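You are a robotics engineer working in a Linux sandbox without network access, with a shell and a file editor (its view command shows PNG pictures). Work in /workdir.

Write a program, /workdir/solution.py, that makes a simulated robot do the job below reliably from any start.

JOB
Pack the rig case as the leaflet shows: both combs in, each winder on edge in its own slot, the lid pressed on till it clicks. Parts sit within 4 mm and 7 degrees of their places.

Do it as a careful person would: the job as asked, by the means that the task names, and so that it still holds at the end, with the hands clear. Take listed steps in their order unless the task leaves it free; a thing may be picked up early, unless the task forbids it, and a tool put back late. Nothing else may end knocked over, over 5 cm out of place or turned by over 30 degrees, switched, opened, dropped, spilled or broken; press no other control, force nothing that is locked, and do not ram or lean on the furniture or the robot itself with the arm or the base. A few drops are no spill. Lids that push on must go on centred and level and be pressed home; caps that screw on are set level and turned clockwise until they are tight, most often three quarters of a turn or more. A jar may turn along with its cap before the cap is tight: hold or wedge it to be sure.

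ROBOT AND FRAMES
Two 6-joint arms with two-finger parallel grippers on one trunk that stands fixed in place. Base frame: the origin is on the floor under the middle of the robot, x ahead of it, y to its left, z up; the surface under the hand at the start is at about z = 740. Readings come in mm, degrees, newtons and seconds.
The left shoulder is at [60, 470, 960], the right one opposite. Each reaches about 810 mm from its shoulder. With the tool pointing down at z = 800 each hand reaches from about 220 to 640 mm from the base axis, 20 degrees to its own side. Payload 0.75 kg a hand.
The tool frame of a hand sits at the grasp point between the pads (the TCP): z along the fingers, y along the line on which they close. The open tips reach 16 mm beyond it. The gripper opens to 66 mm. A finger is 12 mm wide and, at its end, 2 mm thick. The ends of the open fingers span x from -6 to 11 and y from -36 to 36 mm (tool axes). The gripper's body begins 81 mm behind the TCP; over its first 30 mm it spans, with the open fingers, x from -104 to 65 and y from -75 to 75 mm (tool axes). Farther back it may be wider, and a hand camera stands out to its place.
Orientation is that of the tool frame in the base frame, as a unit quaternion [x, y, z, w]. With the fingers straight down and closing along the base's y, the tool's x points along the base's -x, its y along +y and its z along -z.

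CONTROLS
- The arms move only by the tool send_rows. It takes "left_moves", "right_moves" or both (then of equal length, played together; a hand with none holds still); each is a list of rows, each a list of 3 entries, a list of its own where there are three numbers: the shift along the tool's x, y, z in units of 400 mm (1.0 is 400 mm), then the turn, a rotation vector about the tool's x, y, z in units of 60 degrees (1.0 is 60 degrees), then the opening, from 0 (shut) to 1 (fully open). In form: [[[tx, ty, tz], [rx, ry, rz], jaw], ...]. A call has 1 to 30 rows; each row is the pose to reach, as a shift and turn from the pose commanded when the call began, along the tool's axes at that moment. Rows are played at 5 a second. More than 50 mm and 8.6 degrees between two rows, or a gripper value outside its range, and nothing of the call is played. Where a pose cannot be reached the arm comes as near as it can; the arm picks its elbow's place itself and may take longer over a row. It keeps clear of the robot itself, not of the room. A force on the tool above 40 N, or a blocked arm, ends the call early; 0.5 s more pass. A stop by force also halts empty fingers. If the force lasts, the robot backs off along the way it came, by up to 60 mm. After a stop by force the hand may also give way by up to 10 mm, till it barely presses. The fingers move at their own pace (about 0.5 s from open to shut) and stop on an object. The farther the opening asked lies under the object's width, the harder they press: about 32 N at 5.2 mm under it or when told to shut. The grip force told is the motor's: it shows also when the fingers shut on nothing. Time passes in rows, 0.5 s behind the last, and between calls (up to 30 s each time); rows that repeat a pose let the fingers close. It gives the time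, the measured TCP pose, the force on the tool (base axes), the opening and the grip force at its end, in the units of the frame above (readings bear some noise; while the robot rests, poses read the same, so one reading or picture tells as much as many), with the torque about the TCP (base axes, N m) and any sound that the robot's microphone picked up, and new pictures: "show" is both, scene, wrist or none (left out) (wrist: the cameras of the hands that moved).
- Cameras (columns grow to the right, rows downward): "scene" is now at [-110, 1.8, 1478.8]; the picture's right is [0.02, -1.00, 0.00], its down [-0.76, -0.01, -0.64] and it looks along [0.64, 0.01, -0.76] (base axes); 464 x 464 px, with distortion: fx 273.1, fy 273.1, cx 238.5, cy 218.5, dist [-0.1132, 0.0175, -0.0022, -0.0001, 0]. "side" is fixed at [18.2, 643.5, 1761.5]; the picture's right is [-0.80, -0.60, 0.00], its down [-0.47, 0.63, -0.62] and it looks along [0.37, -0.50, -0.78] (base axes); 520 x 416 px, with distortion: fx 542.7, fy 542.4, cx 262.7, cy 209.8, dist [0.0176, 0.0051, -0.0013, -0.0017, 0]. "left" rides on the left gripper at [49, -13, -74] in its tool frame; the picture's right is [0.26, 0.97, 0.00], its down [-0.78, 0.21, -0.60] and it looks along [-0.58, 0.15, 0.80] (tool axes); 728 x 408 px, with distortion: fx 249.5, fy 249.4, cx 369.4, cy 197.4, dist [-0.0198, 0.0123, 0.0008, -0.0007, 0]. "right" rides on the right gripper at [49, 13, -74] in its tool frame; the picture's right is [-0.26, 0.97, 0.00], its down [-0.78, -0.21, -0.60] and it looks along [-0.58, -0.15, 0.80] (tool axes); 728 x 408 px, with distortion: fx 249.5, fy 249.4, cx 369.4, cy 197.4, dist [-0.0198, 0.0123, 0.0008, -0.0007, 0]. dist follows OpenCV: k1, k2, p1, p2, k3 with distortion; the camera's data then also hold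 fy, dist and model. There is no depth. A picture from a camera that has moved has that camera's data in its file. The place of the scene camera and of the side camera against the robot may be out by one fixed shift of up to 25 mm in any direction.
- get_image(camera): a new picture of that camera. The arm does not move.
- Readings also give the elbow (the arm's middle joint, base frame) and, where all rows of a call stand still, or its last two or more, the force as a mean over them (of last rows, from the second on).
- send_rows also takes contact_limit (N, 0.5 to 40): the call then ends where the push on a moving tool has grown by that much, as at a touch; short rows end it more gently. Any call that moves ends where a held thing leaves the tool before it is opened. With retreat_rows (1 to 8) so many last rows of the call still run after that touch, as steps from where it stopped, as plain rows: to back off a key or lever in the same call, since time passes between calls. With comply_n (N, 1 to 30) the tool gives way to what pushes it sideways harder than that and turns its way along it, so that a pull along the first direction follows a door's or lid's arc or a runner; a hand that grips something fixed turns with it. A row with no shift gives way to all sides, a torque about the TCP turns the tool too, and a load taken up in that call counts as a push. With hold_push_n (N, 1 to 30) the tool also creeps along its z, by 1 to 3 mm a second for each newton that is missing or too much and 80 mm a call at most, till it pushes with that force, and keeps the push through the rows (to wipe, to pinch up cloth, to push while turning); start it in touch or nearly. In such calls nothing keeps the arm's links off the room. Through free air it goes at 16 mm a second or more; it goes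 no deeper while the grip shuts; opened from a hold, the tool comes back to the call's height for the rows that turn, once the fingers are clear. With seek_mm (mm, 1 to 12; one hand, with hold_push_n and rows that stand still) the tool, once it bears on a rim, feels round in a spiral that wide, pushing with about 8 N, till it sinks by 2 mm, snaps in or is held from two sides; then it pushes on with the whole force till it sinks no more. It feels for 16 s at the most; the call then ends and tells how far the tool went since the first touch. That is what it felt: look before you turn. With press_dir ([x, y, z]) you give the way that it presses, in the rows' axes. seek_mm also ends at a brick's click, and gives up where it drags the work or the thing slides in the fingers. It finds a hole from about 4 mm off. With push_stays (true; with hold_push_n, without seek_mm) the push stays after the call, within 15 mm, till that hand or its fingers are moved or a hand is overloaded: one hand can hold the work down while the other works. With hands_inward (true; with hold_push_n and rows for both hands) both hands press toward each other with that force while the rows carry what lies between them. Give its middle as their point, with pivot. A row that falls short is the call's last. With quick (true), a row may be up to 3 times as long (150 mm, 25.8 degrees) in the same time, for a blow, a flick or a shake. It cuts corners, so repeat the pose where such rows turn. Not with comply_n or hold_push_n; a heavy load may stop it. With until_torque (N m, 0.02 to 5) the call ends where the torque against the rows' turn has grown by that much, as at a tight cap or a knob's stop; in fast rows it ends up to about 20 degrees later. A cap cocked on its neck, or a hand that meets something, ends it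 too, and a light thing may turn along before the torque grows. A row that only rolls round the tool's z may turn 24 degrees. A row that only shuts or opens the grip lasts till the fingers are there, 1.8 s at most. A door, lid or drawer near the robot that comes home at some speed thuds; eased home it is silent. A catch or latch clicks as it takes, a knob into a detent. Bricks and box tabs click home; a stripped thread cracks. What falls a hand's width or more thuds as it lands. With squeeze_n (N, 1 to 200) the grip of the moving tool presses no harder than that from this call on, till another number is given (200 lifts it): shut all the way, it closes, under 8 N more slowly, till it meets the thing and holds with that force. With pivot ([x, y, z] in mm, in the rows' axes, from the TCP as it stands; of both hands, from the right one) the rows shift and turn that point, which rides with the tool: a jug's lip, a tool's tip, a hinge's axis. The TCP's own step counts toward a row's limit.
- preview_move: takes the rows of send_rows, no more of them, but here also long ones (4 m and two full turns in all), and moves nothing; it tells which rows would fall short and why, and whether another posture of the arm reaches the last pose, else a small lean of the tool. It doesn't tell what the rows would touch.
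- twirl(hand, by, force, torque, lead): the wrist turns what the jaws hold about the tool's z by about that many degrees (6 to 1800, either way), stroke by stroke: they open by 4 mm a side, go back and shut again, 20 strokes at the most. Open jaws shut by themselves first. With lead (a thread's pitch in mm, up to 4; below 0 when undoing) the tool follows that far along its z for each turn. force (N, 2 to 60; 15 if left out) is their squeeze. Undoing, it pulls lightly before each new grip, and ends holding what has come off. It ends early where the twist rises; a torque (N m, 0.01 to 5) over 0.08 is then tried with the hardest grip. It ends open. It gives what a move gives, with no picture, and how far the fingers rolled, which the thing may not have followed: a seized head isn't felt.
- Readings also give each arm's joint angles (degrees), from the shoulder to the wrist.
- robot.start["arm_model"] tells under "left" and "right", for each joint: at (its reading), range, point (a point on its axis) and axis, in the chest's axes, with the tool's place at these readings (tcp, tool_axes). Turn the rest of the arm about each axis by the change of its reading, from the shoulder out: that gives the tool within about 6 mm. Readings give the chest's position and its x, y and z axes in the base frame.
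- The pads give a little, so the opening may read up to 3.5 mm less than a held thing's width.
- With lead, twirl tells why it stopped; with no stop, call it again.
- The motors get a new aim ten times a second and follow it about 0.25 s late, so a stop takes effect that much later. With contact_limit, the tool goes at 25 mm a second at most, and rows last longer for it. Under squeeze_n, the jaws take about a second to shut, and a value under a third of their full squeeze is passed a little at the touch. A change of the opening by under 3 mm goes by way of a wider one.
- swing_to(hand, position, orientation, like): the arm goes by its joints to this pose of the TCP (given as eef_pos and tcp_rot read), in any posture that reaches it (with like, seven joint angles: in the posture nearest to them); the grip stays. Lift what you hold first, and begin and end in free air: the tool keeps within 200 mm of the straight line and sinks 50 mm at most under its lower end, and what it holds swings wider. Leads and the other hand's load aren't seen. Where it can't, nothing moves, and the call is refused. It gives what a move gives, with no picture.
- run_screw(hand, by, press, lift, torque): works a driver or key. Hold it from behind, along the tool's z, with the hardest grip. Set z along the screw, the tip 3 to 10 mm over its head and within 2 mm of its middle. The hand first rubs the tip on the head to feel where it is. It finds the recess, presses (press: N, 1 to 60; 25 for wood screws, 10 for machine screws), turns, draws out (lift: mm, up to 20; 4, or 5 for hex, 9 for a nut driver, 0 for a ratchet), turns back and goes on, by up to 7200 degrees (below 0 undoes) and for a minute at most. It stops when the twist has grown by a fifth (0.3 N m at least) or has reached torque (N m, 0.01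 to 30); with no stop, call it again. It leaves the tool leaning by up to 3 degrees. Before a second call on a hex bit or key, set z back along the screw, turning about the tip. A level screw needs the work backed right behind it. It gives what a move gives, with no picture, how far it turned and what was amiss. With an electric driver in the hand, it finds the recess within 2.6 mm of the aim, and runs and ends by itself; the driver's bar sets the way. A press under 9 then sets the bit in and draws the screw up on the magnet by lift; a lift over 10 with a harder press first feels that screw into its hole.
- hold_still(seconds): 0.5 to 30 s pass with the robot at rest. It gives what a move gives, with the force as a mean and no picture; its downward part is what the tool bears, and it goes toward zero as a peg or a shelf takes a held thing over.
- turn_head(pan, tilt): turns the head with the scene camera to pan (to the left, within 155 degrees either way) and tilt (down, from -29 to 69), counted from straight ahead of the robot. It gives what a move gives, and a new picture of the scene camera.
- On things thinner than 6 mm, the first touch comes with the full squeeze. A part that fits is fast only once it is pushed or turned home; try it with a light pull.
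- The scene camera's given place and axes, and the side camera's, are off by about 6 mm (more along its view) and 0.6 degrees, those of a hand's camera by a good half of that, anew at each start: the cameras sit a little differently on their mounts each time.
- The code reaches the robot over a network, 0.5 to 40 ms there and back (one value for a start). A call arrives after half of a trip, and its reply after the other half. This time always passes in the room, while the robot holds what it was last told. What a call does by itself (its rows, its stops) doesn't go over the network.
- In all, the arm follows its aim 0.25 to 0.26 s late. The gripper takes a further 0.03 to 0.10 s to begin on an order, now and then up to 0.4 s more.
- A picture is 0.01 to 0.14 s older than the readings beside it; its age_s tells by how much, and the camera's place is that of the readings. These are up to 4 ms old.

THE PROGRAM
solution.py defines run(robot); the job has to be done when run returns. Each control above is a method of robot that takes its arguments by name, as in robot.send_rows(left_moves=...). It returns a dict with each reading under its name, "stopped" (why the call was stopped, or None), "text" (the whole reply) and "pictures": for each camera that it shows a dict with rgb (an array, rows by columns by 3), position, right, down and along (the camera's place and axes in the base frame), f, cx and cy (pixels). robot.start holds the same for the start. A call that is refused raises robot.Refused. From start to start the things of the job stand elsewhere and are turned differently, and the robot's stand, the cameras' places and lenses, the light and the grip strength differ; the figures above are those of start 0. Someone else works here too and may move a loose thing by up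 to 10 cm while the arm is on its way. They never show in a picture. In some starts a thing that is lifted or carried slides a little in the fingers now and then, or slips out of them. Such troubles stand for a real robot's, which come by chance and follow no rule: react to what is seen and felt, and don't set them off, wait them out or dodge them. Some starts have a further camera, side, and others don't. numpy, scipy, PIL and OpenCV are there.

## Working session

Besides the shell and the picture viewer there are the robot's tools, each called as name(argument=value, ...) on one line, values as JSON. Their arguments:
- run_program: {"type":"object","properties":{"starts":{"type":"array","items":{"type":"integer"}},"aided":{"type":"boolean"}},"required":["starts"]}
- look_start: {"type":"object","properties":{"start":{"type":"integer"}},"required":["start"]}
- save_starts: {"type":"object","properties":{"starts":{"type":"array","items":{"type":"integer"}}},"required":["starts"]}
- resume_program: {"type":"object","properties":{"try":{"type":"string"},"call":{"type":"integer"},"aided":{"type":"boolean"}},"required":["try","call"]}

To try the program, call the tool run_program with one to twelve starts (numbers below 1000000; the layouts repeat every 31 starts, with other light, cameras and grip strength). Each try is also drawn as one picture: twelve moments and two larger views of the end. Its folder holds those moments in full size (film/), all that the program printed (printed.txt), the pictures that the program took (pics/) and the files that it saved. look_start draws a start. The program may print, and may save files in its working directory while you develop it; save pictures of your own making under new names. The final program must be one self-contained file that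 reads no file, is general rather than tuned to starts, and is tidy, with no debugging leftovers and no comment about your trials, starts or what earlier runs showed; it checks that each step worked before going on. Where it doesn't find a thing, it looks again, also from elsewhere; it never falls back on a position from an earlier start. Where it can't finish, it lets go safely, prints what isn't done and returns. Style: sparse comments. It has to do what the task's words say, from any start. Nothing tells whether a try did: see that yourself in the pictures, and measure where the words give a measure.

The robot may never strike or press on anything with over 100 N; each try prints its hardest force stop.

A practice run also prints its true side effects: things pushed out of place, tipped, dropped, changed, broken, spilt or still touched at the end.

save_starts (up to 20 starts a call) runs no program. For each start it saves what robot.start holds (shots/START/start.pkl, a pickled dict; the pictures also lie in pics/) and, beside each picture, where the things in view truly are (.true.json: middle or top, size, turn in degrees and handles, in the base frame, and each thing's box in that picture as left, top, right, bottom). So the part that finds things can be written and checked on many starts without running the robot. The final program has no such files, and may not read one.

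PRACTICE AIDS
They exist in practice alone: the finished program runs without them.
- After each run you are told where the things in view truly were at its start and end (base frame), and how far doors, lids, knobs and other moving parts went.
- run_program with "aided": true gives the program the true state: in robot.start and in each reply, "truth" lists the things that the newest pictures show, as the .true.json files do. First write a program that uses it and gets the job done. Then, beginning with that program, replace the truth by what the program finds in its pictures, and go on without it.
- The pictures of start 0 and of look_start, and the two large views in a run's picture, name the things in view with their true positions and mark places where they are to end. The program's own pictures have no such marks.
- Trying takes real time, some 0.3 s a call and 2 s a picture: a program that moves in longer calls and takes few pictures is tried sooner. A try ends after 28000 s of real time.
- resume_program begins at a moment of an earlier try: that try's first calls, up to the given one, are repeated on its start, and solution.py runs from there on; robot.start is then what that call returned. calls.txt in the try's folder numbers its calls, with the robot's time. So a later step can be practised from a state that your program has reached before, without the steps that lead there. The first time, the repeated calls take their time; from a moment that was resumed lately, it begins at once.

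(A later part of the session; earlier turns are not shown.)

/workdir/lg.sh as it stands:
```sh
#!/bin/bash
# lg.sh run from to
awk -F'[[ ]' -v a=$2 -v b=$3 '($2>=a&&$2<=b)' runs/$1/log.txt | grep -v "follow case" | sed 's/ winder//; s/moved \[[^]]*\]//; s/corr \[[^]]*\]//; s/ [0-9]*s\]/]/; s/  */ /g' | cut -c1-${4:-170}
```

```bash
cd /workdir; cat rp.py; cat mk.sh; cat final.py
```

```text
import sys; sys.path.insert(0,'/workdir')
from replay import *
G=load('/workdir/solution.py'); replay(G,'runs/'+sys.argv[1]); print(sys.argv[1],'replayed')
#!/bin/bash
# mk.sh [extra files] : dev build
cd /workdir; (echo "import os; os.environ['OMP_NUM_THREADS']=os.environ['OPENBLAS_NUM_THREADS']='1'"; cat src/*.py "$@" rec.py) > solution.py; python3 -m py_compile solution.py
import glob,re,ast,collections
head='''"""Packs the rig case as its leaflet shows: the combs, the long winders, the short winders, the lid.

The arms' readings are too coarse for the slots, so each picture from a hand is fitted to a model of the board and
the case, which tells where that hand truly is. Parts are fitted in the same way, on the table and in the fingers.
Lengths are in mm. Poses are 4x4 matrices in the board's frame: the origin under the middle of the case, x away
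from the robot, z up. A twist is a shift followed by a rotation vector.
"""
'''
s=head+''.join(open(f).read() for f in sorted(glob.glob('/workdir/src/*.py')))
s=''.join(l for l in s.splitlines(True) if not re.match(r'\s*note\(',l))
open('/workdir/solution.py','w').write(s)
t=ast.parse(s); used=collections.Counter(); defs=set()
for n in ast.walk(t):
    if isinstance(n,ast.Name): (defs.add(n.id) if isinstance(n.ctx,ast.Store) else used.update([n.id]))
    elif isinstance(n,ast.Attribute): (defs.add(n.attr) if isinstance(n.ctx,ast.Store) else used.update([n.attr]))
    elif isinstance(n,(ast.FunctionDef,ast.ClassDef)): defs.add(n.name)
    elif isinstance(n,ast.alias): defs.add(n.asname or n.name)
print('unused',sorted(d for d in defs if not used[d]))
for f in ast.walk(t):
    if isinstance(f,ast.FunctionDef):
        st={n.id for n in ast.walk(f) if isinstance(n,ast.Name) and isinstance(n.ctx,ast.Store)}|{a.arg for a in f.args.args}
        ld={n.id for n in ast.walk(f) if isinstance(n,ast.Name) and isinstance(n.ctx,ast.Load)}
        if st-ld-{'_','self'}: print(f.name,st-ld-{'_','self'})
print('long',[i+1 for i,l in enumerate(s.splitlines()) if len(l)>120],'lines',s.count('\n'), 'note' in re.findall(r'\w+(?=\()',s))
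```

```bash
cd /workdir && cat src/b_vision.py src/d_kit.py
```

```text
# ---------------------------------------------------------------- edge fitting

PAINTS = {
    'none': (90, 90, 90), 'table': (175, 140, 100), 'board': (118, 122, 118), 'line': (190, 192, 188),
    'block': (175, 142, 95), 'case': (48, 49, 53), 'rib': (105, 107, 112), 'comb': (205, 205, 200),
    'mat': (84, 85, 89), 'pane': (62, 76, 76), 'paper': (210, 210, 210), 'red': (170, 38, 42),
    'orange': (220, 112, 40), 'yellow': (205, 172, 38), 'green': (48, 128, 58), 'blue': (34, 76, 168),
}
HUES = {'red': (8, 45, .35), 'orange': (48, 71, .52), 'yellow': (75, 108, .4),
        'green': (115, 190, .25), 'blue': (205, 260, .25)}
PAINT = {name: i for i, name in enumerate(PAINTS)}
OPPONENT = np.array([[1 / 3, 1, .5], [1 / 3, -1, .5], [1 / 3, 0, -1]], np.float32)
SIDE_SHADE = -0.45


def features(rgb):
    """Log brightness, red against green, yellow against blue."""
    return np.log(np.asarray(rgb, np.float32) + 12) @ OPPONENT


LOOKS = features(list(PAINTS.values()))


def colour_masks(looks, slack=0):
    """Which pixels show each colour, given their features relative to grey; with slack, also under glare."""
    hue, purity = np.arctan2(looks[..., 2], looks[..., 1]) / DEG % 360, norm(looks[..., 1:])
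    return {colour: (hue > a - 10 * slack) & (hue < b + 10 * slack) & (purity > least * (1 - .55 * slack))
            for colour, (a, b, least) in HUES.items()}


def box(x, y, z, paint):
    return [min(x), min(y), min(z), max(x), max(y), max(z), PAINT[paint]]


class Shape:
    """A rigid set of boxes with points strewn along their edges."""

    def __init__(self, boxes, step=1.5):
        boxes = np.array(boxes, float)
        self.lo, self.hi, self.paint = boxes[:, :3], boxes[:, 3:6], boxes[:, 6].astype(int)
        self.extent, self.panes = np.array([self.lo.min(0), self.hi.max(0)]), self.paint == PAINT['pane']
        rows = []
        for i, size in enumerate(self.hi - self.lo):
            if self.paint[i] == PAINT['table']:
                continue
            for axis, a, b in itertools.product(range(3), (0, 1), (0, 1)):
                pitch = step if size[axis] < 300 else 2 * step
                n = int(round(size[axis] / pitch))
                part = np.tile(np.r_[np.roll([0., a, b], axis), axis, i, pitch, len(rows)], (n, 1))
                part[:, axis] = (np.arange(n) + .5) / max(n, 1)
                rows.append(part)
        rows = np.vstack(rows)
        fraction, owner = rows[:, :3], rows[:, 4].astype(int)
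        self.points = self.lo[owner] + fraction * (self.hi - self.lo)[owner]
        self.along = np.eye(3)[rows[:, 3].astype(int)]
        self.faces = (2 * fraction - 1) * (1 - self.along)
        self.step, self.edge = rows[:, 5], rows[:, 6].astype(int)


def slabs(origin, rays, lo, hi):
    step = 1 / np.where(abs(rays) < 1e-7, 1e-7, rays).astype(np.float32).T[:, :, None]
    a = (lo - origin).astype(np.float32).T[:, None] * step
    b = (hi - origin).astype(np.float32).T[:, None] * step
    enter = np.minimum(a, b)
    near, far = enter.max(0), np.maximum(a, b).min(0)
    return np.where((near <= far) & (far > 0), near, np.inf), enter


def cast(origin, rays, bodies):
    """What each ray meets first among (shape, pose) pairs: distance, paint, body, how far the face looks up."""
    depth, upward = np.full(len(rays), np.inf), np.ones(len(rays))
    paint, owner = np.zeros(len(rays), int), np.full(len(rays), -1)
    for k, (shape, T) in enumerate(bodies):
        o, d = apply(inv(T), origin), rays @ T[:3, :3]
        i = np.flatnonzero(slabs(o, d, shape.extent[:1], shape.extent[1:])[0][:, 0] < depth)
        if not len(i):
            continue
        near, enter = slabs(o, d[i], shape.lo, shape.hi)
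        near[:, shape.panes] = np.inf
        rows, first = np.arange(len(i)), near.argmin(1)
        closer = near[rows, first] < depth[i]
        i, rows, first = i[closer], rows[closer], first[closer]
        depth[i], paint[i], owner[i] = near[rows, first], shape.paint[first], k
        axis = enter[:, rows, first].argmax(0)
        upward[i] = -np.sign(d[i, axis]) * T[2, axis]
    return depth, paint, owner, upward


def panes_crossed(origin, rays, depth, bodies):
    """How many see-through faces tint each ray; the walls of a shell show from its inside only."""
    count = np.zeros(len(rays))
    for shape, T in bodies:
        if shape.panes.any():
            d, lo, hi = rays @ T[:3, :3], shape.lo[shape.panes], shape.hi[shape.panes]
            outward = d[:, :2] @ (lo + hi).T[:2] >= 0
            count += (outward & (slabs(apply(inv(T), origin), d, lo, hi)[0] < depth[:, None])).sum(1)
    return count


class Edges:
    """Model points with their edge's direction and the change of colour across it; at folds it may go either way."""

    def __init__(self, points, along, change, variance=1.5, folds=False):
        self.points, self.along, self.change, self.variance, self.folds = points, along, change, variance, folds
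        weight = change * [0.25, 1, 1]
        self.weight = (weight / np.maximum((weight * change).sum(1), 1e-6)[:, None]).astype(np.float32)

    def __len__(self):
        return len(self.points)

    def moved(self, T):
        return Edges(apply(T, self.points), self.along @ T[:3, :3].T, self.change, self.variance, self.folds)


class Fit:
    def __init__(self, motion, cov, matched=0, shown=0):
        self.motion, self.cov, self.matched, self.shown = motion, cov, matched, shown
        self.share = matched / max(shown, 1)
        self.evidence = matched * self.share ** 2
        self.info, self.pull = np.zeros((6, 6)), np.zeros(6)


class View:
    """One picture with its lens, its camera's pose and the pixels that are not hidden."""

    def __init__(self, picture, reach=480., spacing=4.):
        self.reach, self.spacing = reach, spacing
        self.rgb = np.asarray(picture['rgb'], np.float32)
        self.features = features(cv2.GaussianBlur(self.rgb, (0, 0), 0.7))
        self.focal = np.array([picture['f'], picture.get('fy', picture['f'])])
        self.centre = np.array([picture['cx'], picture['cy']])
        self.dist = np.array(picture.get('dist', np.zeros(5)), float)
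        u, _, vt = np.linalg.svd(np.c_[picture['right'], picture['down'], picture['along']])
        self.pose = pose(picture['position'], u @ vt)
        self.clear = np.zeros(self.rgb.shape[:2], np.uint8)
        self.clear[2:-2, 2:-2] = 1
        looks = self.features[::4, ::4].reshape(-1, 3)
        dull = looks[(norm(looks[:, 1:]) < .22) & (looks[:, 0] > 4.4) & (looks[:, 0] < 5.45)]
        self.features[..., 1:] -= np.median(np.vstack([dull, np.zeros((200, 3))]), 0)[1:].astype(np.float32)

    def project(self, points):
        c = apply(inv(self.pose), points)
        x, y = np.moveaxis(c[..., :2] / np.maximum(c[..., 2:], 1.), -1, 0)
        k1, k2, p1, p2, k3 = self.dist
        r = np.minimum(x * x + y * y, 4)
        gain = 1 + r * (k1 + r * (k2 + r * k3))
        a, b = np.clip(x, -2, 2), np.clip(y, -2, 2)
        bent = [x * gain + 2 * p1 * a * b + p2 * (r + 2 * a * a), y * gain + p1 * (r + 2 * b * b) + 2 * p2 * a * b]
        return np.stack(bent, -1) * self.focal + self.centre

    def rays(self, pixels):
        flat = (np.asarray(pixels, float).reshape(-1, 1, 2) - self.centre) / self.focal
        xy = cv2.undistortPoints(flat, np.eye(3), self.dist)[:, 0]
        return unit(np.c_[xy, np.ones(len(xy))]) @ self.pose[:3, :3].T

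    def shows(self, pixels):
        h, w = self.clear.shape
        return self.clear[np.clip(pixels[..., 1] + .5, 0, h - 1).astype(int),
                          np.clip(pixels[..., 0] + .5, 0, w - 1).astype(int)] > 0

    def sees(self, points):
        return self.shows(self.project(points)) & ((points - self.pose[:3, 3]) @ self.pose[:3, 2] > 10)

    def hide(self, corners, margin=2):
        """Masks the convex body with these corners."""
        depth = (corners - self.pose[:3, 3]) @ self.pose[:3, 2] - 4
        cuts = [corners[i] + (corners[j] - corners[i]) * depth[i] / (depth[i] - depth[j])
                for i in np.flatnonzero(depth > 0) for j in np.flatnonzero(depth <= 0)]
        if depth.max() > 0:
            hull = cv2.convexHull(np.round(self.project(np.vstack([corners[depth > 0]] + cuts))).astype(np.int32))
            cv2.fillConvexPoly(self.clear, hull, 0)
            cv2.polylines(self.clear, [hull], True, 0, 2 * margin + 1)

    def across(self, points, along):
        """Pixels, unit normals in the picture and pixels per mm along the edge."""
        pixels = self.project(points)
        tangent = self.project(points + along * .5) - pixels
        return pixels, unit(tangent)[:, ::-1] * [1, -1], 2 * norm(tangent)

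    def edges(self, bodies, others, spacing):
        """The edges of the (shape, pose) pairs that should show among the others."""
        eye, found = self.pose[:3, 3], []
        for shape, T in bodies:
            toward, points = apply(inv(T), eye) - shape.points, apply(T, shape.points)
            i = ((shape.faces * toward).max(1) > 0) & (norm(toward) < self.reach) & self.sees(points)
            points, along = points[i], shape.along[i] @ T[:3, :3].T
            pixels, normals, scale = self.across(points, along)
            keep = np.diff(np.cumsum(scale * shape.step[i]) // spacing, prepend=0) > 0
            edge = shape.edge[i][keep]
            found.append([a[keep] for a in (points, along, pixels, normals)] + [np.bincount(edge)[edge]])
        points, along, pixels, normals, in_line = (np.concatenate(a) for a in zip(*found))
        if not len(points):
            return Edges(points, along, points)
        rays = self.rays(np.vstack([pixels - .6 * normals, pixels + .6 * normals]))
        depth, paint, owner, upward = (a.reshape(2, -1) for a in cast(eye, rays, [*bodies, *others]))
        look = LOOKS[paint].astype(float)
        look[..., 0] += SIDE_SHADE * (1 - np.clip(upward, 0, 1)) * (paint != PAINT['case'])
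        own, other = (panes_crossed(eye, rays, depth.ravel(), group).reshape(2, -1) for group in (bodies, others))
        look += (1 - .55 ** (own + other))[..., None] * (LOOKS[PAINT['pane']] - look)
        change = look[1] - look[0]
        off = depth - norm(points - eye)
        slack = 1.5 + .015 * norm(points - eye)
        solid = ((owner < len(bodies)) & (abs(off) < slack)).any(0) & (norm(change) > .25)
        keep = (solid | (own[0] != own[1]) & (norm(change) > .09)) & (off.min(0) > -slack)
        folds = (paint[0] == paint[1]) & (paint[0] >= PAINT['red'])
        return Edges(points[keep], along[keep], change[keep], 1 + .07 * in_line[keep], folds[keep, None])

    @staticmethod
    def strip(image, pixels, normals, offsets):
        at = (pixels[:, None] + offsets[..., None] * normals[:, None]).astype(np.float32)
        return cv2.remap(image, at, None, cv2.INTER_LINEAR, borderMode=cv2.BORDER_REPLICATE), at

    def responses(self, edges, pixels, normals, reach):
        """How much each place across each edge looks like that edge, 0 to 1."""
        strip, at = self.strip(self.features, pixels, normals, np.arange(-reach - 1.5, reach + 2)[None])
        step = strip[:, 3:] - strip[:, :-3]
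        response = np.einsum('ntc,nc->nt', step, edges.weight)
        response = np.maximum(response, -.7 * response * edges.folds)
        scale = np.array([.5, 1, 1], np.float32)
        agree = response * norm(edges.change * scale)[:, None] / (norm(step * scale) + .01)
        shown = self.shows(at)
        response = np.tanh(np.maximum(response - .06, 0) * 2.2) * np.clip(agree * 2 - .5, 0, 1)
        return response, shown[:, 3:] & shown[:, :-3]

    def sharpen(self, pixels, normals, offsets):
        """The steepest place of the colour step near each offset, to a fraction of a pixel."""
        grid = np.arange(-3, 3.1, .5)
        strip = self.strip(self.rgb, pixels, normals, offsets[:, None] + grid)[0]
        slope = np.einsum('ntc,nc->nt', strip[:, 2:] - strip[:, :-2], strip[:, 9] - strip[:, 3])
        slope = np.maximum(slope - .45 * slope[:, 2:-2].max(1, keepdims=True), 1e-6)
        return offsets + slope @ grid[1:-1] / slope.sum(1)

    def linearise(self, edges, motion, pivot):
        points = apply(motion, edges.points)
        pixels, normals, _ = self.across(points, edges.along @ motion[:3, :3].T)
        shift = ((self.project(points + .1 * np.eye(3)[:, None]) - pixels) * normals).sum(-1).T * 10
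        return pixels, normals, np.c_[shift, np.cross(points - apply(motion, pivot), shift)]

    def search(self, edges, pivot, cov):
        """The twist about the pivot that lays the most edges on their like; an annealed random search."""
        pixels, normals, J = self.linearise(edges, np.eye(4), pivot)
        root = np.linalg.cholesky(cov)
        _, sizes, axes = np.linalg.svd(J @ root / np.sqrt(len(J)), full_matrices=False)
        root = root @ axes.T
        A = (J @ root).T.astype(np.float32)
        reach = int(np.clip(3 * np.percentile(norm(A.T), 90), 6, 110))
        response, shown = self.responses(edges, pixels, normals, reach)
        response = np.where(shown, response, 0).astype(np.float32)
        base = np.arange(len(J)) * (2 * reach + 1)
        random = np.random.default_rng(0)
        z = np.vstack([np.zeros(6), random.normal(size=(2000, 6)) * random.uniform(.4, 1.5, (2000, 1))])
        width = np.clip(.3 * sizes[1], 1.5, 9)
        while True:
            size = 2 * int(round(width * .75)) + 1
            soft = ndimage.uniform_filter1d(ndimage.maximum_filter1d(response, size), size)
            soft = np.where(shown, soft, np.maximum(soft, .25))
            soft[:, [0, -1]] = .1
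            at = np.clip(z.astype(np.float32) @ A + (reach + .5), 0, 2 * reach).astype(np.int32)
            score = soft.ravel()[at + base].mean(1) - (z * z).sum(1) * max(.003, .5 / len(J))
            best = z[np.argsort(-score)[:30]]
            if width <= 1.5:
                return root @ best[0]
            jitter = random.normal(size=(750, 6)) * np.minimum(.5, .45 * width / np.maximum(sizes, 1e-6))
            z = np.vstack([best, np.repeat(best, 25, 0) + jitter])
            width *= .7

    def match(self, edges, pixels, normals, width):
        reach = int(2 * width + 1)
        response, shown = self.responses(edges, pixels, normals, reach)
        grid = np.arange(-reach, reach + 1)
        peaks = response * shown * (response >= ndimage.maximum_filter1d(response, 3))
        peaks[:, [0, -1]] = 0
        k = (peaks * np.exp(-.5 * (grid / (1.3 * width)) ** 2)).argmax(1)
        strength = peaks[np.arange(len(k)), k]
        return self.sharpen(pixels, normals, grid[k]), np.where(strength > .15, strength, 0), shown[:, reach]

    def fit(self, edges_at, pivot, cov, wide=True):
        """The rigid motion of a model, with prior `cov` about `pivot`, that matches the picture.

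        edges_at(motion) gives the model's visible edges after such a motion."""
        twist, prior = np.zeros(6), np.linalg.inv(cov)

        def motion():
            return nudged(pose(pivot), twist) @ pose(-pivot)

        if wide:
            edges = edges_at(motion())
            if len(edges) >= 8:
                twist = self.search(edges, pivot, cov)
        for widths in ((5, 3), (2, 1.4, 1.2)) if wide else ((2.5, 1.6, 1.2),):
            edges, start = edges_at(motion()), motion()
            if len(edges) < 8:
                return Fit(np.eye(4), cov)
            for width in widths:
                pixels, normals, J = self.linearise(edges, motion() @ inv(start), apply(start, pivot))
                offset, strength, shown = self.match(edges, pixels, normals, width)
                step = np.zeros(6)
                for _ in range(4):
                    weight = strength / (1 + ((offset - J @ step) / (.7 * width)) ** 2) ** 2 / edges.variance
                    info = J.T @ (J * weight[:, None])
                    step = np.linalg.solve(info + prior, J.T @ (weight * offset) - prior @ twist)
                twist = np.r_[twist[:3] + step[:3], rotvec(rot(step[3:]) @ rot(twist[3:]))]
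        good = (strength > 0) & (abs(offset - J @ step) < 1.3)
        result = Fit(motion(), np.linalg.inv(info + prior), good.sum(), (shown | good).sum())
        result.info, result.pull = info, (info + prior) @ twist
        return result

    def locate(self, bodies, others, cov, wide=True):
        """Corrects the camera's pose against bodies that stand still."""
        guess = self.pose

        def edges_at(motion):
            self.pose = inv(motion) @ guess
            edges = self.edges(bodies, others, 1.75 * self.spacing)
            self.pose = guess
            return edges.moved(motion)

        result = self.fit(edges_at, guess[:3, 3], cov, wide)
        result.pose = inv(result.motion) @ guess
        return result

    def track(self, body, others, cov, wide=True):
        """Corrects a body's pose."""
        shape, T = body
        result = self.fit(lambda motion: self.edges([(shape, motion @ T)], others, self.spacing), T[:3, 3], cov, wide)
        result.pose = result.motion @ T
        return result

    def slide(self, thing, T, others):
        """How far along its length a coloured bar lies from T, and the length in mm that still does not agree."""
        lo, hi, eye = thing.patch[0], thing.patch[-1], self.pose[:3, 3]
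        origin, marks = apply(inv(T), eye), np.arange(-hi[0] - 30, hi[0] + 30)
        points = apply(T, np.outer(marks, EX) + np.clip(origin, lo + 3.5, hi - 3.5) * [0, 1, 1])
        rays, pixels = unit(points - eye), self.project(points)
        depth, paint, _, _ = cast(eye, rays, others)
        behind = depth - norm(points - eye)
        telling = self.sees(points) & (behind > 0) & (paint != PAINT[thing.colour])
        uncluttered = (paint > PAINT['table']) | (behind < 45)
        looks = cv2.remap(self.features, pixels[None].astype(np.float32), None, cv2.INTER_LINEAR)[0]
        offsets = np.outer(np.arange(-30, 30.1, .5), EX)
        covered = np.isfinite(slabs(origin, rays @ T[:3, :3], lo + offsets, hi + offsets)[0])
        surely, maybe = (colour_masks(looks, slack)[thing.colour][:, None] for slack in (0, 1))
        wrong = np.where(covered, ~maybe, surely & uncluttered[:, None])[telling].sum(0)
        best = np.argmin(wrong + .3 * norm(offsets))
        return offsets[best], wrong[best]


# ---------------------------------------------------------------- the kit

COLOURS = ('red', 'orange', 'yellow', 'green', 'blue')
TABLE_HEIGHT = 740.
TABLE_EDGE = -225.
BOARD_THICKNESS = 12.
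BAY = {'long': 45.65, 'short': -68.85}
SLOT_PITCH = 26.
CASE_FLOOR, CASE_FLANGE, CASE_RIM = 4., 18., 24.
COMB_BASE = 3.
PLAY = np.array([1.3, 1.4, .15, .08 * DEG, .08 * DEG, .6 * DEG])
RIMS = {'comb': (20, 12), 'long': (17, 14), 'short': (14,), 'lid': (6,)}
SHEET = Shape([box((0, 2), (-210, 210), (0, 297), 'paper')], 2.)
SHEET_LEAN = pose(4 * EZ) @ turn(EY, 29)
STRIPES = {'long': (-134, -61), 'short': (-187, -143)}
FIRST_STRIPE, STRIPE_PITCH = 35., 15.4


def board_shape():
    """The board with its racks and stops; its origin lies under the middle of the case."""
    boxes = [box((TABLE_EDGE, 700), (-650, 750), (-40, -BOARD_THICKNESS), 'table'),
             box((-185, 135), (-390, 390), (-.4, 0), 'board'),
             box((-184.9, 134.9), (-389.9, 389.9), (-BOARD_THICKNESS, -.4), 'block')]
    for s in SIDES:
        boxes += [box((-25 + s * 155.3, -25 + s * 154.1), (-385.3, 385.3), (-.1, .02), 'line'),
                  box((-180.3, 130.3), (s * 385.3, s * 384.1), (-.1, .02), 'line'),
                  box((-44.8, 44.8), (s * 116.6, s * 124.5), (0, 7.7), 'block')]
        boxes += [box((s * 73.5, s * 81.4), (y - 19.9, y + 19.9), (0, 7.7), 'block') for y in (-80, 80)]
        boxes += [box((x + 46 * k + s * 6.2, x + 46 * k + s * 13.7), (y - 21.8, y + 21.8), (0, 7.7), 'block')
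                  for k in range(5) for x, y in ((-125, 312.5), (-91, 190.2))]
    return Shape(boxes)


def case_shape():
    boxes = [box((-70, 70), (-113, 113), (0, CASE_FLOOR), 'mat'), box((-71, 71), (-25, -22), (0, 20), 'case')]
    for s in SIDES:
        boxes += [box((s * 72.3, s * 70), (-115.2, 115.2), (0, CASE_RIM), 'case'),
                  box((-72.3, 72.3), (s * 115.2, s * 113), (0, CASE_RIM), 'case'),
                  box((s * 76.45, s * 71), (-119.5, 119.5), (15, 17.7), 'case'),
                  box((-76.45, 76.45), (s * 119.5, s * 114), (15, 17.7), 'case')]
        boxes += [box((s * 70, s * 64.05), (y + t * 15.5, y + t * 18.5), (1, 15.9), 'rib')
                  for t in SIDES for y in BAY.values()]
    return Shape(boxes)


def winder_shape(half, colour):
    rails = [box((-half, half), (-4.45, 4.45), (s * 15, s * 6.8), colour) for s in SIDES]
    return Shape(rails + [box((3.3 - half, half - 3.3), (-4.45, 4.45), (-6.8, 6.8), colour)], 1.)


def comb_shape():
    ends = [-69.4] + [k * SLOT_PITCH + s * 5.55 for k in range(-2, 3) for s in SIDES] + [69.4]
    teeth = [box(ends[i:i + 2], (-14.85, 14.85), (-5.6, 8.2), 'comb') for i in range(0, 12, 2)]
    return Shape(teeth + [box((-69.4, 69.4), (-14.85, 14.85), (-8.5, -5.6), 'comb')], 1.)


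def lid_shape():
    boxes = [box((s * 43.9, s * 34.7), (-4.5, 4.5), (-1.5, 15.5), 'blue') for s in SIDES]
    boxes += [box((-44.5, 44.5), (-5.75, 5.75), (15.5, 23.2), 'blue'),
              box((-119.8, 119.8), (-76.5, 76.5), (-25, -1.5), 'pane')]
    for s in SIDES:
        boxes += [box((-117.3, 117.3), (s * 74.05, s * 74), (-25, -5), 'pane'),
                  box((s * 117.35, s * 117.3), (-74, 74), (-25, -5), 'pane')]
    return Shape(boxes, 1.)


def leaflet_shape():
    """Steps that cover the leaning leaflet; the origin is the middle of its foot."""
    return Shape([box((12 * k, 200), (-212, 212), (0, 24 * (k + 1)), 'paper') for k in range(11)], 50.)


class Thing:
    """A loose part: x runs along it, z is up when it stands as it is packed."""

    def __init__(self, kind, colour):
        self.kind, self.colour = kind, colour
        self.winder = kind in BAY
        self.name = f'{kind} {colour} winder' if self.winder else kind
        if self.winder:
            self.shape = winder_shape(64.64 if kind == 'long' else 41.2, colour)
        else:
            self.shape = {'comb': comb_shape, 'lid': lid_shape, 'case': case_shape}[kind]()
        self.half = -self.shape.extent[0]
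        self.handle = self.shape.hi[2] if kind == 'lid' else self.half
        self.hull = lattice(*self.shape.extent, (8, 12, 50))
        painted = self.shape.paint == PAINT[colour]
        self.patch = lattice(self.shape.lo[painted].min(0), self.shape.hi[painted].max(0))
        self.pose = self.base = self.seat = None
        self.packed = False

    @property
    def body(self):
        return self.shape, self.pose

    @property
    def home(self):
        return self.base.pose @ self.seat if self.base else np.eye(4)

    @property
    def foot(self):
        return apply(self.pose, -self.half[2] * np.sign(self.pose[2, 2]) * EZ)

    def face(self, up=EZ):
        """Which long face looks most toward `up`, in quarter turns about x from the top."""
        return int(np.argmax([(self.pose @ turn(EX, 90 * k))[:3, 2] @ up for k in range(4)]))

    def likes(self, T):
        """The poses in which the part looks as it does at T."""
        turns = [np.eye(4), turn(EZ, 180)] + [turn(EX, 180), turn(EY, 180)] * self.winder
        return T @ np.array(turns)

    def hinders(self, comb):
        """Whether this part lies in a loose comb or in its place."""
        if comb.packed or self.packed or self.pose is None:
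            return False
        zones = [(comb.home, (5, 5, 25))] + [(comb.pose, 1)] * (comb.pose is not None)
        return any((abs(apply(inv(T) @ self.pose, self.hull)) < comb.half + margin).all(1).any() for T, margin in zones)

    def check_seat(self):
        """Notes and tells whether the part was last seen in its place."""
        self.packed = False
        if self.pose is not None and self.base.packed:
            self.pose = min(self.likes(self.pose), key=lambda like: apart(like, self.home)[1])
            mm, degrees = ([2.6, 3.6, 3.5], 4.5) if self.winder else (2.5, 2)
            self.packed = norm(gap(self.home, self.pose)[:3] / mm) < 1 and apart(self.pose, self.home)[1] < degrees
        return self.packed


class Terrain:
    """A height map of bodies, one cell a millimetre."""

    CORNER, CELLS = np.array([-320, -620]), np.array([760, 1240])

    def __init__(self, bodies):
        heights = np.full(self.CELLS, -BOARD_THICKNESS, np.float32)
        boxes = [apply(T, lattice(lo, hi)) for shape, T in bodies for lo, hi in zip(shape.lo, shape.hi)]
        for corners in sorted(boxes, key=lambda c: c[:, 2].max()):
            hull = cv2.convexHull(np.round(corners[:, :2] - self.CORNER)[:, ::-1].astype(np.int32))
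            cv2.fillConvexPoly(heights, hull, corners[:, 2].max())
        self.maps = {0: heights}

    def height(self, points, radius=0):
        if radius not in self.maps:
            self.maps[radius] = cv2.dilate(self.maps[0], disc(radius))
        cells = np.clip(points[..., :2] - self.CORNER + .5, 0, self.CELLS - 1).astype(int)
        return self.maps[radius][cells[..., 0], cells[..., 1]]

    def depth(self, points, radius, above=0.):
        """How deep the points reach into the terrain, were it wider by `radius` and higher by `above`."""
        return np.maximum((self.height(points, radius) + above - points[..., 2]).max(-1), 0)

    def crowding(self, tools, width):
        """A cost for each tool pose that grows as the hand comes close to things."""
        fingers, housing = apply(tools, finger_points(width)), apply(tools, HOUSING_POINTS)
        return (4 * self.depth(fingers, 1) + .3 * np.minimum(self.depth(fingers, 4), 8)
                + 4 * self.depth(housing, 8, 6) + .15 * np.minimum(self.depth(housing, 16, 16), 20))
```

View /workdir/v/a.png

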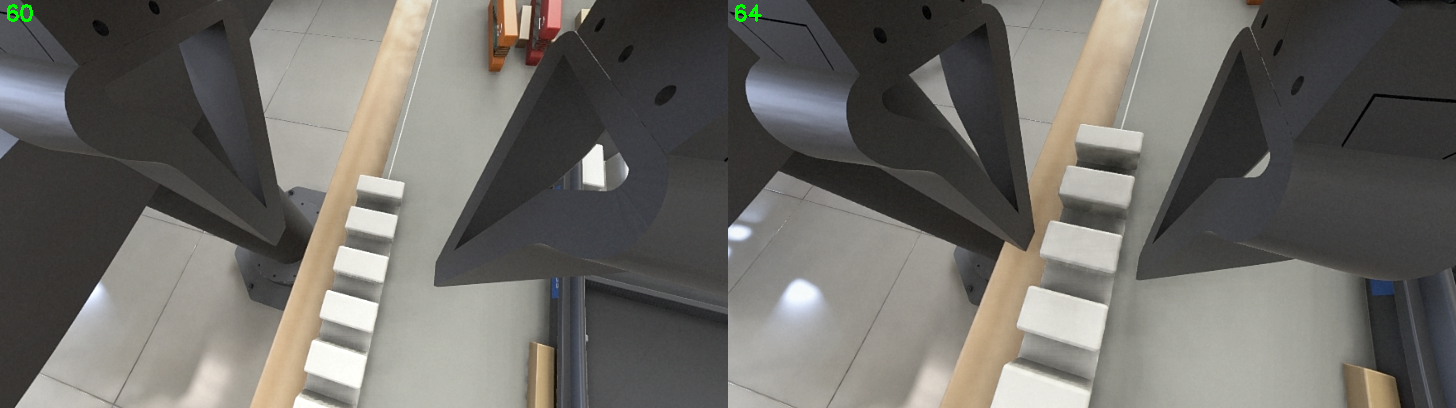

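```bash
cd /workdir && cat replay.py rec.py see.py; ./lg.sh 020_start3101 20 80 200
```

```text
import os,sys,pickle,glob
os.environ['LOGF']=os.environ.get('LOGF','/tmp/replay.log')
import cv2
class Done(BaseException): pass
def records(d):
    f=open(d+'/rec.pkl','rb'); out=[]
    while True:
        try: out.append(pickle.load(f))
        except Exception: return out
def with_rgb(d,n,r):
    r=dict(r); r['pictures']={c:{**p,'rgb':cv2.imread('%s/pics/%03d_%s.png'%(d,n,c))[...,::-1]} for c,p in r['pictures'].items()}
    return r
class Replay:
    class Refused(Exception): pass
    def __init__(s,d,until=10**9):
        s.d=d; s.L=records(d)[:until+1]; s.n=0; s.start=with_rgb(d,0,s.L[0][2]); s.nums=sorted({int(os.path.basename(f).split('_')[0]) for f in glob.glob(d+'/pics/*.png')})[1:]
    def __getattr__(s,name):
        def call(**kw):
            s.n+=1
            if s.n>=len(s.L): raise Done()
            nm,k,r=s.L[s.n]
            if nm!=name or set(k)!=set(kw): print('DIVERGED at',s.n,nm,list(k),name,list(kw)); raise Done()
            if isinstance(r,str): raise s.Refused(r)
            return with_rgb(s.d,s.nums.pop(0),r) if r['pictures'] else r
        return call
def load(path):
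    G={'__name__':'sol'}; exec(compile(open(path).read(),path,'exec'),G); return G
def replay(G,d,until=10**9):
    try: G['run'](Replay(d,until))
    except Done: pass


import os, pickle, time, traceback
_F=[None]
def log(*a):
    if _F[0] is None: _F[0]=open(os.environ.get('LOGF','log.txt'),'w')
    with np.printoptions(precision=1,suppress=True,linewidth=200):
        print('[%d %.0fs]'%(Rec.n,Rec.t),*[round(float(x),2) if isinstance(x,(float,np.floating)) else ' '.join(str(x).split()).replace('[ ','[') for x in a],file=_F[0],flush=True)
class Rec:
    n=0;t=0;truth=[];all={};origin=None
    def __init__(s,robot):
        s.r=robot;s.start=robot.start;s.Refused=robot.Refused;s.f=None if type(robot).__name__=='Replay' else open('rec.pkl','wb');s.put('start',{},s.start)
    def put(s,name,kw,r):
        if isinstance(r,dict):
            Rec.t=r.get('t',Rec.t)
            if r.get('pictures'):
                Rec.truth=[t for t in r.get('truth',[]) if 'yaw' in t]
                for t in Rec.truth:
                    if t['name']=='case kit board' and Rec.origin is None: Rec.origin=np.array(t['centre'])+[25,0,2]
                    Rec.all[t['name']+(str(np.round(np.array(t['centre'])/20)) if 'comb' in t['name'] else '')]=t
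            r={**r,'pictures':{c:{k:v for k,v in p.items() if k!='rgb'} for c,p in r.get('pictures',{}).items()}}
        if s.f: pickle.dump((name,kw,r),s.f);s.f.flush()
    def __getattr__(s,name):
        def call(**kw):
            Rec.n+=1
            try: r=getattr(s.r,name)(**kw)
            except s.Refused as e:
                s.put(name,kw,str(e)); log('REFUSED',name,e); raise
            s.put(name,kw,r)
            if r.get('stopped'): log('STOPPED',r['stopped'])
            for k in r:
                if not k.startswith(('left','right','chest','head')) and k not in ('stopped','text','t','truth','pictures','taken'): log('EXTRA',k,r[k])
            return r
        return call
def true_near(thing):
    c=[t for t in Rec.truth if thing.name in t['name']]
    if not c or thing.pose is None or Rec.origin is None: return ''
    t=min(c,key=lambda t:norm(np.array(t['centre'])-Rec.origin-thing.pose[:3,3]))
    yaw=np.arctan2(thing.pose[1,0],thing.pose[0,0])/DEG-t['yaw']-90*(thing.kind=='comb')
    return 'est-true %s yaw %.1f tilt %.1f/%d'%(np.round(thing.pose[:3,3]+Rec.origin-t['centre'],1),(yaw+90)%180-90,np.arccos(np.clip(thing.pose[2,2],-1,1))/DEG,t['tilt'])
def tw(t): return np.r_[t[:3],t[3:]/DEG]
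def note(tag,thing=None,goal=None): log('   ',tag,*(['off',tw(gap(goal,thing.pose))] if thing else []))
_print=print
def print(*a,**k):
    _print(*a,**k)
    if 'file' not in k: log('SAY',*a)
def _wrap(owner,name,after):
    f=getattr(owner,name) if not isinstance(owner,dict) else owner[name]
    def g(*a,**k):
        t=time.process_time(); r=f(*a,**k); _T[name]=_T.get(name,0)+time.process_time()-t; after(r,*a,**k); return r
    if isinstance(owner,dict): owner[name]=g
    else: setattr(owner,name,g)
_T={}
def _keep(r,v,*a,**k): v.last=r; v.fits=getattr(v,'fits',[])+[r]
_wrap(View,'locate',_keep); _wrap(View,'track',_keep)
def _look(v,cell,arm,**k): v.n=Rec.n; log('  look',arm.name,'' if v.located else 'UNLOCATED','' if arm.calibrated else 'mount %.2f'%arm.mount_share,'n',v.last.matched,'share',v.last.share,'corr',tw(gap(v.last.motion@v.last.pose,v.last.pose)),'w',arm.width); HOOK('look',v,cell,arm)
_wrap(Cell,'look',_look)
def _follow(r,cell,v,thing,*a,**k): (thing.packed and norm(v.pose[:3,3]-thing.pose[:3,3])>150 and r) or log('    follow',thing.name,r,v.last.matched,v.last.share,'moved',tw(gap(inv(v.last.motion)@v.last.pose,v.last.pose)),true_near(thing)); HOOK('follow',v,cell,thing)
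_wrap(Cell,'follow',_follow)
def _move(r,cell,arm,postures,*a,**k): norm(gap(arm.tool_at(postures[-1]),arm.tool)[:3])>7 and log('      move',arm.name,'err',tw(gap(arm.tool_at(postures[-1]),arm.tool)),'dq*10',(arm.q-postures[-1])/DEG*10,'q',np.round(arm.q/DEG))
_wrap(Cell,'move',_move)
def _plan(p,cell,thing,giver=None):
    U=turn(EX,-90*p.face)
    log('PLAN',thing.name,'at',thing.pose[:3,3],p.arm.name,p.purpose,'cost',p.cost,'face',p.face,'pad',apply(U@p.held,PAD),'pitch',np.arcsin((U@p.held)[2,0])/DEG,'skew',gap(U@p.held,U@p.grasp)[3:]/DEG,'goal',p.goal[:3,3],'lean',np.arccos(min(1,abs(p.goal[2,2])))/DEG)
_wrap(globals(),'plan_move',_plan)
def HOOK(*a): pass
cv2.setNumThreads(1)
_run=run
def run(robot):
    try: _run(Rec(robot))
    except Exception:
        log(traceback.format_exc()); print('CRASH',traceback.format_exc()[-300:])
    log('cpu',time.process_time(),{k:round(v,1) for k,v in _T.items()})
# see.py run_dir calls [solution] [mode] : draws fits at those calls
import sys
from replay import *
import numpy as np, dev
d=glob.glob('runs/'+sys.argv[1])[0]; want=eval(sys.argv[2]); sol=sys.argv[3] if len(sys.argv)>3 and sys.argv[3]!='-' else d+'/solution.py'
zoom=len(sys.argv)>4
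G=load(sol); V={}
def hook(kind,v,cell,x):
    if getattr(v,'n',None) in want:
        V.setdefault(v.n,[v,[]]); f=v.last
        if hasattr(f,'edges'):
            e=v.edges([x.body] if kind=='follow' and x.pose is not None else [cell.board,cell.case.body],cell.bodies(x) if kind=='follow' else cell.bodies()[2:],5)
            V[v.n][1].append((e.points,(255,255,0) if kind=='look' else (0,255,255)))
G['HOOK']=hook
replay(G,d,max(want))
ims=[]
for n in want:
    v,e=V[n]
    im=dev.draw(v,e,2)[300:816,364:1092].copy() if zoom else dev.draw(v,e,1)
    cv2.putText(im,str(n),(5,20),0,.7,(0,255,0),2); ims.append(im)
dev.grid(ims,min(2,len(ims)),'v/a.png')
[20] look right mount 1.00 n 428 share 0.85 w 66.1
[22] look right mount 1.00 n 419 share 0.94 w 66.1
[24] look right mount 1.00 n 523 share 0.77 w 66.1
[26] look right n 389 share 0.82 w 66.1
[26] leaflet {'long': ['red', 'yellow', 'blue', 'orange', 'green'], 'short': ['blue', 'green', 'orange', 'red', 'yellow']}
[26] identify lid 0.63
[26] identify comb 0.68
[28] look right n 269 share 0.59 w 66.1
[28] identify comb 0.72
[28] identify long red 0.84
[28] identify long orange 0.66
[28] identify long yellow 0.66
[28] identify long green 0.84
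[28] identify long blue 0.84
[28] identify short red 0.77
[28] identify short orange 0.73
[28] identify short yellow 0.84
[28] identify short green 0.74
[28] identify short blue 0.88
[28] PLAN comb at [-179. 172.5 8.6] right home cost 1.2 face 0 pad [13. 0. 1.5] pitch 24.0 skew [0. 0. 0.] goal [0. 45.6 12.5] lean 0.0
[30] look right n 235 share 0.94 w 66.1
[30] follow comb True 124 0.54 est-true [-0.1 0. 0.5] yaw 0.2 tilt 0.8/0
[34] look right n 157 share 0.85 w 45.8
[34] follow comb True 266 0.82 est-true [-0.2 0.2 0.4] yaw 0.3 tilt 0.3/0
[36] grasp off [-1.5 -0.4 0.3 0.3 -0.8 0. ]
[39] look right n 212 share 1.0 w 29.0
[39] follow comb True 207 0.67 est-true [0.4 0.5 -0.9] yaw 0.4 tilt 1.1/0
[39] held [0. -0. -0.]
[43] look right n 411 share 0.72 w 29.0
[43] follow comb True 264 0.91 est-true [0. 0.4 1.2] yaw -0.2 tilt 0.9/1
[44] aligned off [-0.8 0.2 32. -0.2 0.1 0.2]
[45] look right n 363 share 0.78 w 29.0
[45] follow comb True 279 0.94 est-true [0.2 0.7 1. ] yaw 0.2 tilt 0.2/1
[45] p 0.0 f 3.4 w 0 off [-0.8 0.3 31.5 -0.1 0.2 0.1]
[46] p 1.0 f 3.9 w 0 off [-0.7 0.5 29. -0. 0.2 0.2]
[47] p 0.5 f 3.6 w 0 off [-0.1 -0.8 25.2 0.1 0.2 0.1]
[48] p 0.0 f 3.7 w 0 off [-0.5 -1.3 20.7 -0. 0.4 0.1]
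[49] p 0.0 f 3.3 w 0 off [-0.6 -1.7 17.6 -0.1 0.4 0.1]
[50] p 0.5 f 2.2 w 0 off [0. -0.4 14.5 -0.2 0.4 -0.1]
[51] p 0.0 f 3.0 w 0 off [-0.4 0.4 9.8 -0.4 0.5 -0. ]
[52] p 0.5 f 2.7 w 0 off [-0.6 0.8 5.3 -0.4 0.6 -0.2]
[53] p 1.9 f 4.7 w 0 off [0.7 1.3 1.7 -0.3 0.5 -0.2]
[54] p 2.5 f 4.9 w 0 off [1. 1.4 0.4 -0.2 0.4 -0.1]
[57] look right n 478 share 0.82 w 66.1
[57] follow comb True 271 0.95 est-true [-0.2 0.7 0.6] yaw -0.2 tilt 0.5/0
[57] released off [0.8 1.1 0.1 0.3 -0.4 -0.1]
[57] PLAN comb at [-180.3 -58.9 9.2] left pass cost 3.2 face 2 pad [-13. 0. 1.5] pitch 16.0 skew [0. 0. 0.] goal [-124.2 64.4 85. ] lean 45.0
[60] look left n 190 share 0.91 w 66.1
[60] follow comb True 216 0.82 est-true [-0.7 -0.1 1.5] yaw -0.5 tilt 179.0/0
[64] look left n 114 share 0.89 w 45.8
[64] follow comb True 136 0.77 est-true [-0.7 0.3 1.1] yaw -0.4 tilt 179.1/0
[66] grasp off [-0. -0.3 1.3 -1. -0.8 0.4]
[69] look left n 127 share 0.77 w 29.0
[69] follow comb True 97 0.7 est-true [-0.9 1.2 0.3] yaw 0.4 tilt 177.8/3
[69] held [0. -1. -0.]
[71] look left n 372 share 0.88 w 29.0
[71] follow comb True 101 0.86 est-true [-0.2 -0.5 0.2] yaw 0.2 tilt 135.4/45
[71] PLAN comb at [-124.2 65.5 82.2] right aside cost 8.48 face 1 pad [39. -0. 7.8] pitch -8.0 skew [0. 0. 0.] goal [-130. 30. 14.8] lean 90.0
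[74] look right n 549 share 0.88 w 46.9
[74] follow comb False 65 0.49 est-true [0.1 -0.7 0.3] yaw 0.3 tilt 135.4/45
[74] SAY comb: not where it was
[79] look left n 241 share 0.85 w 29.0
[80] aligned off [-1.2 0.2 14.2 -0.2 0.1 -0. ]
```

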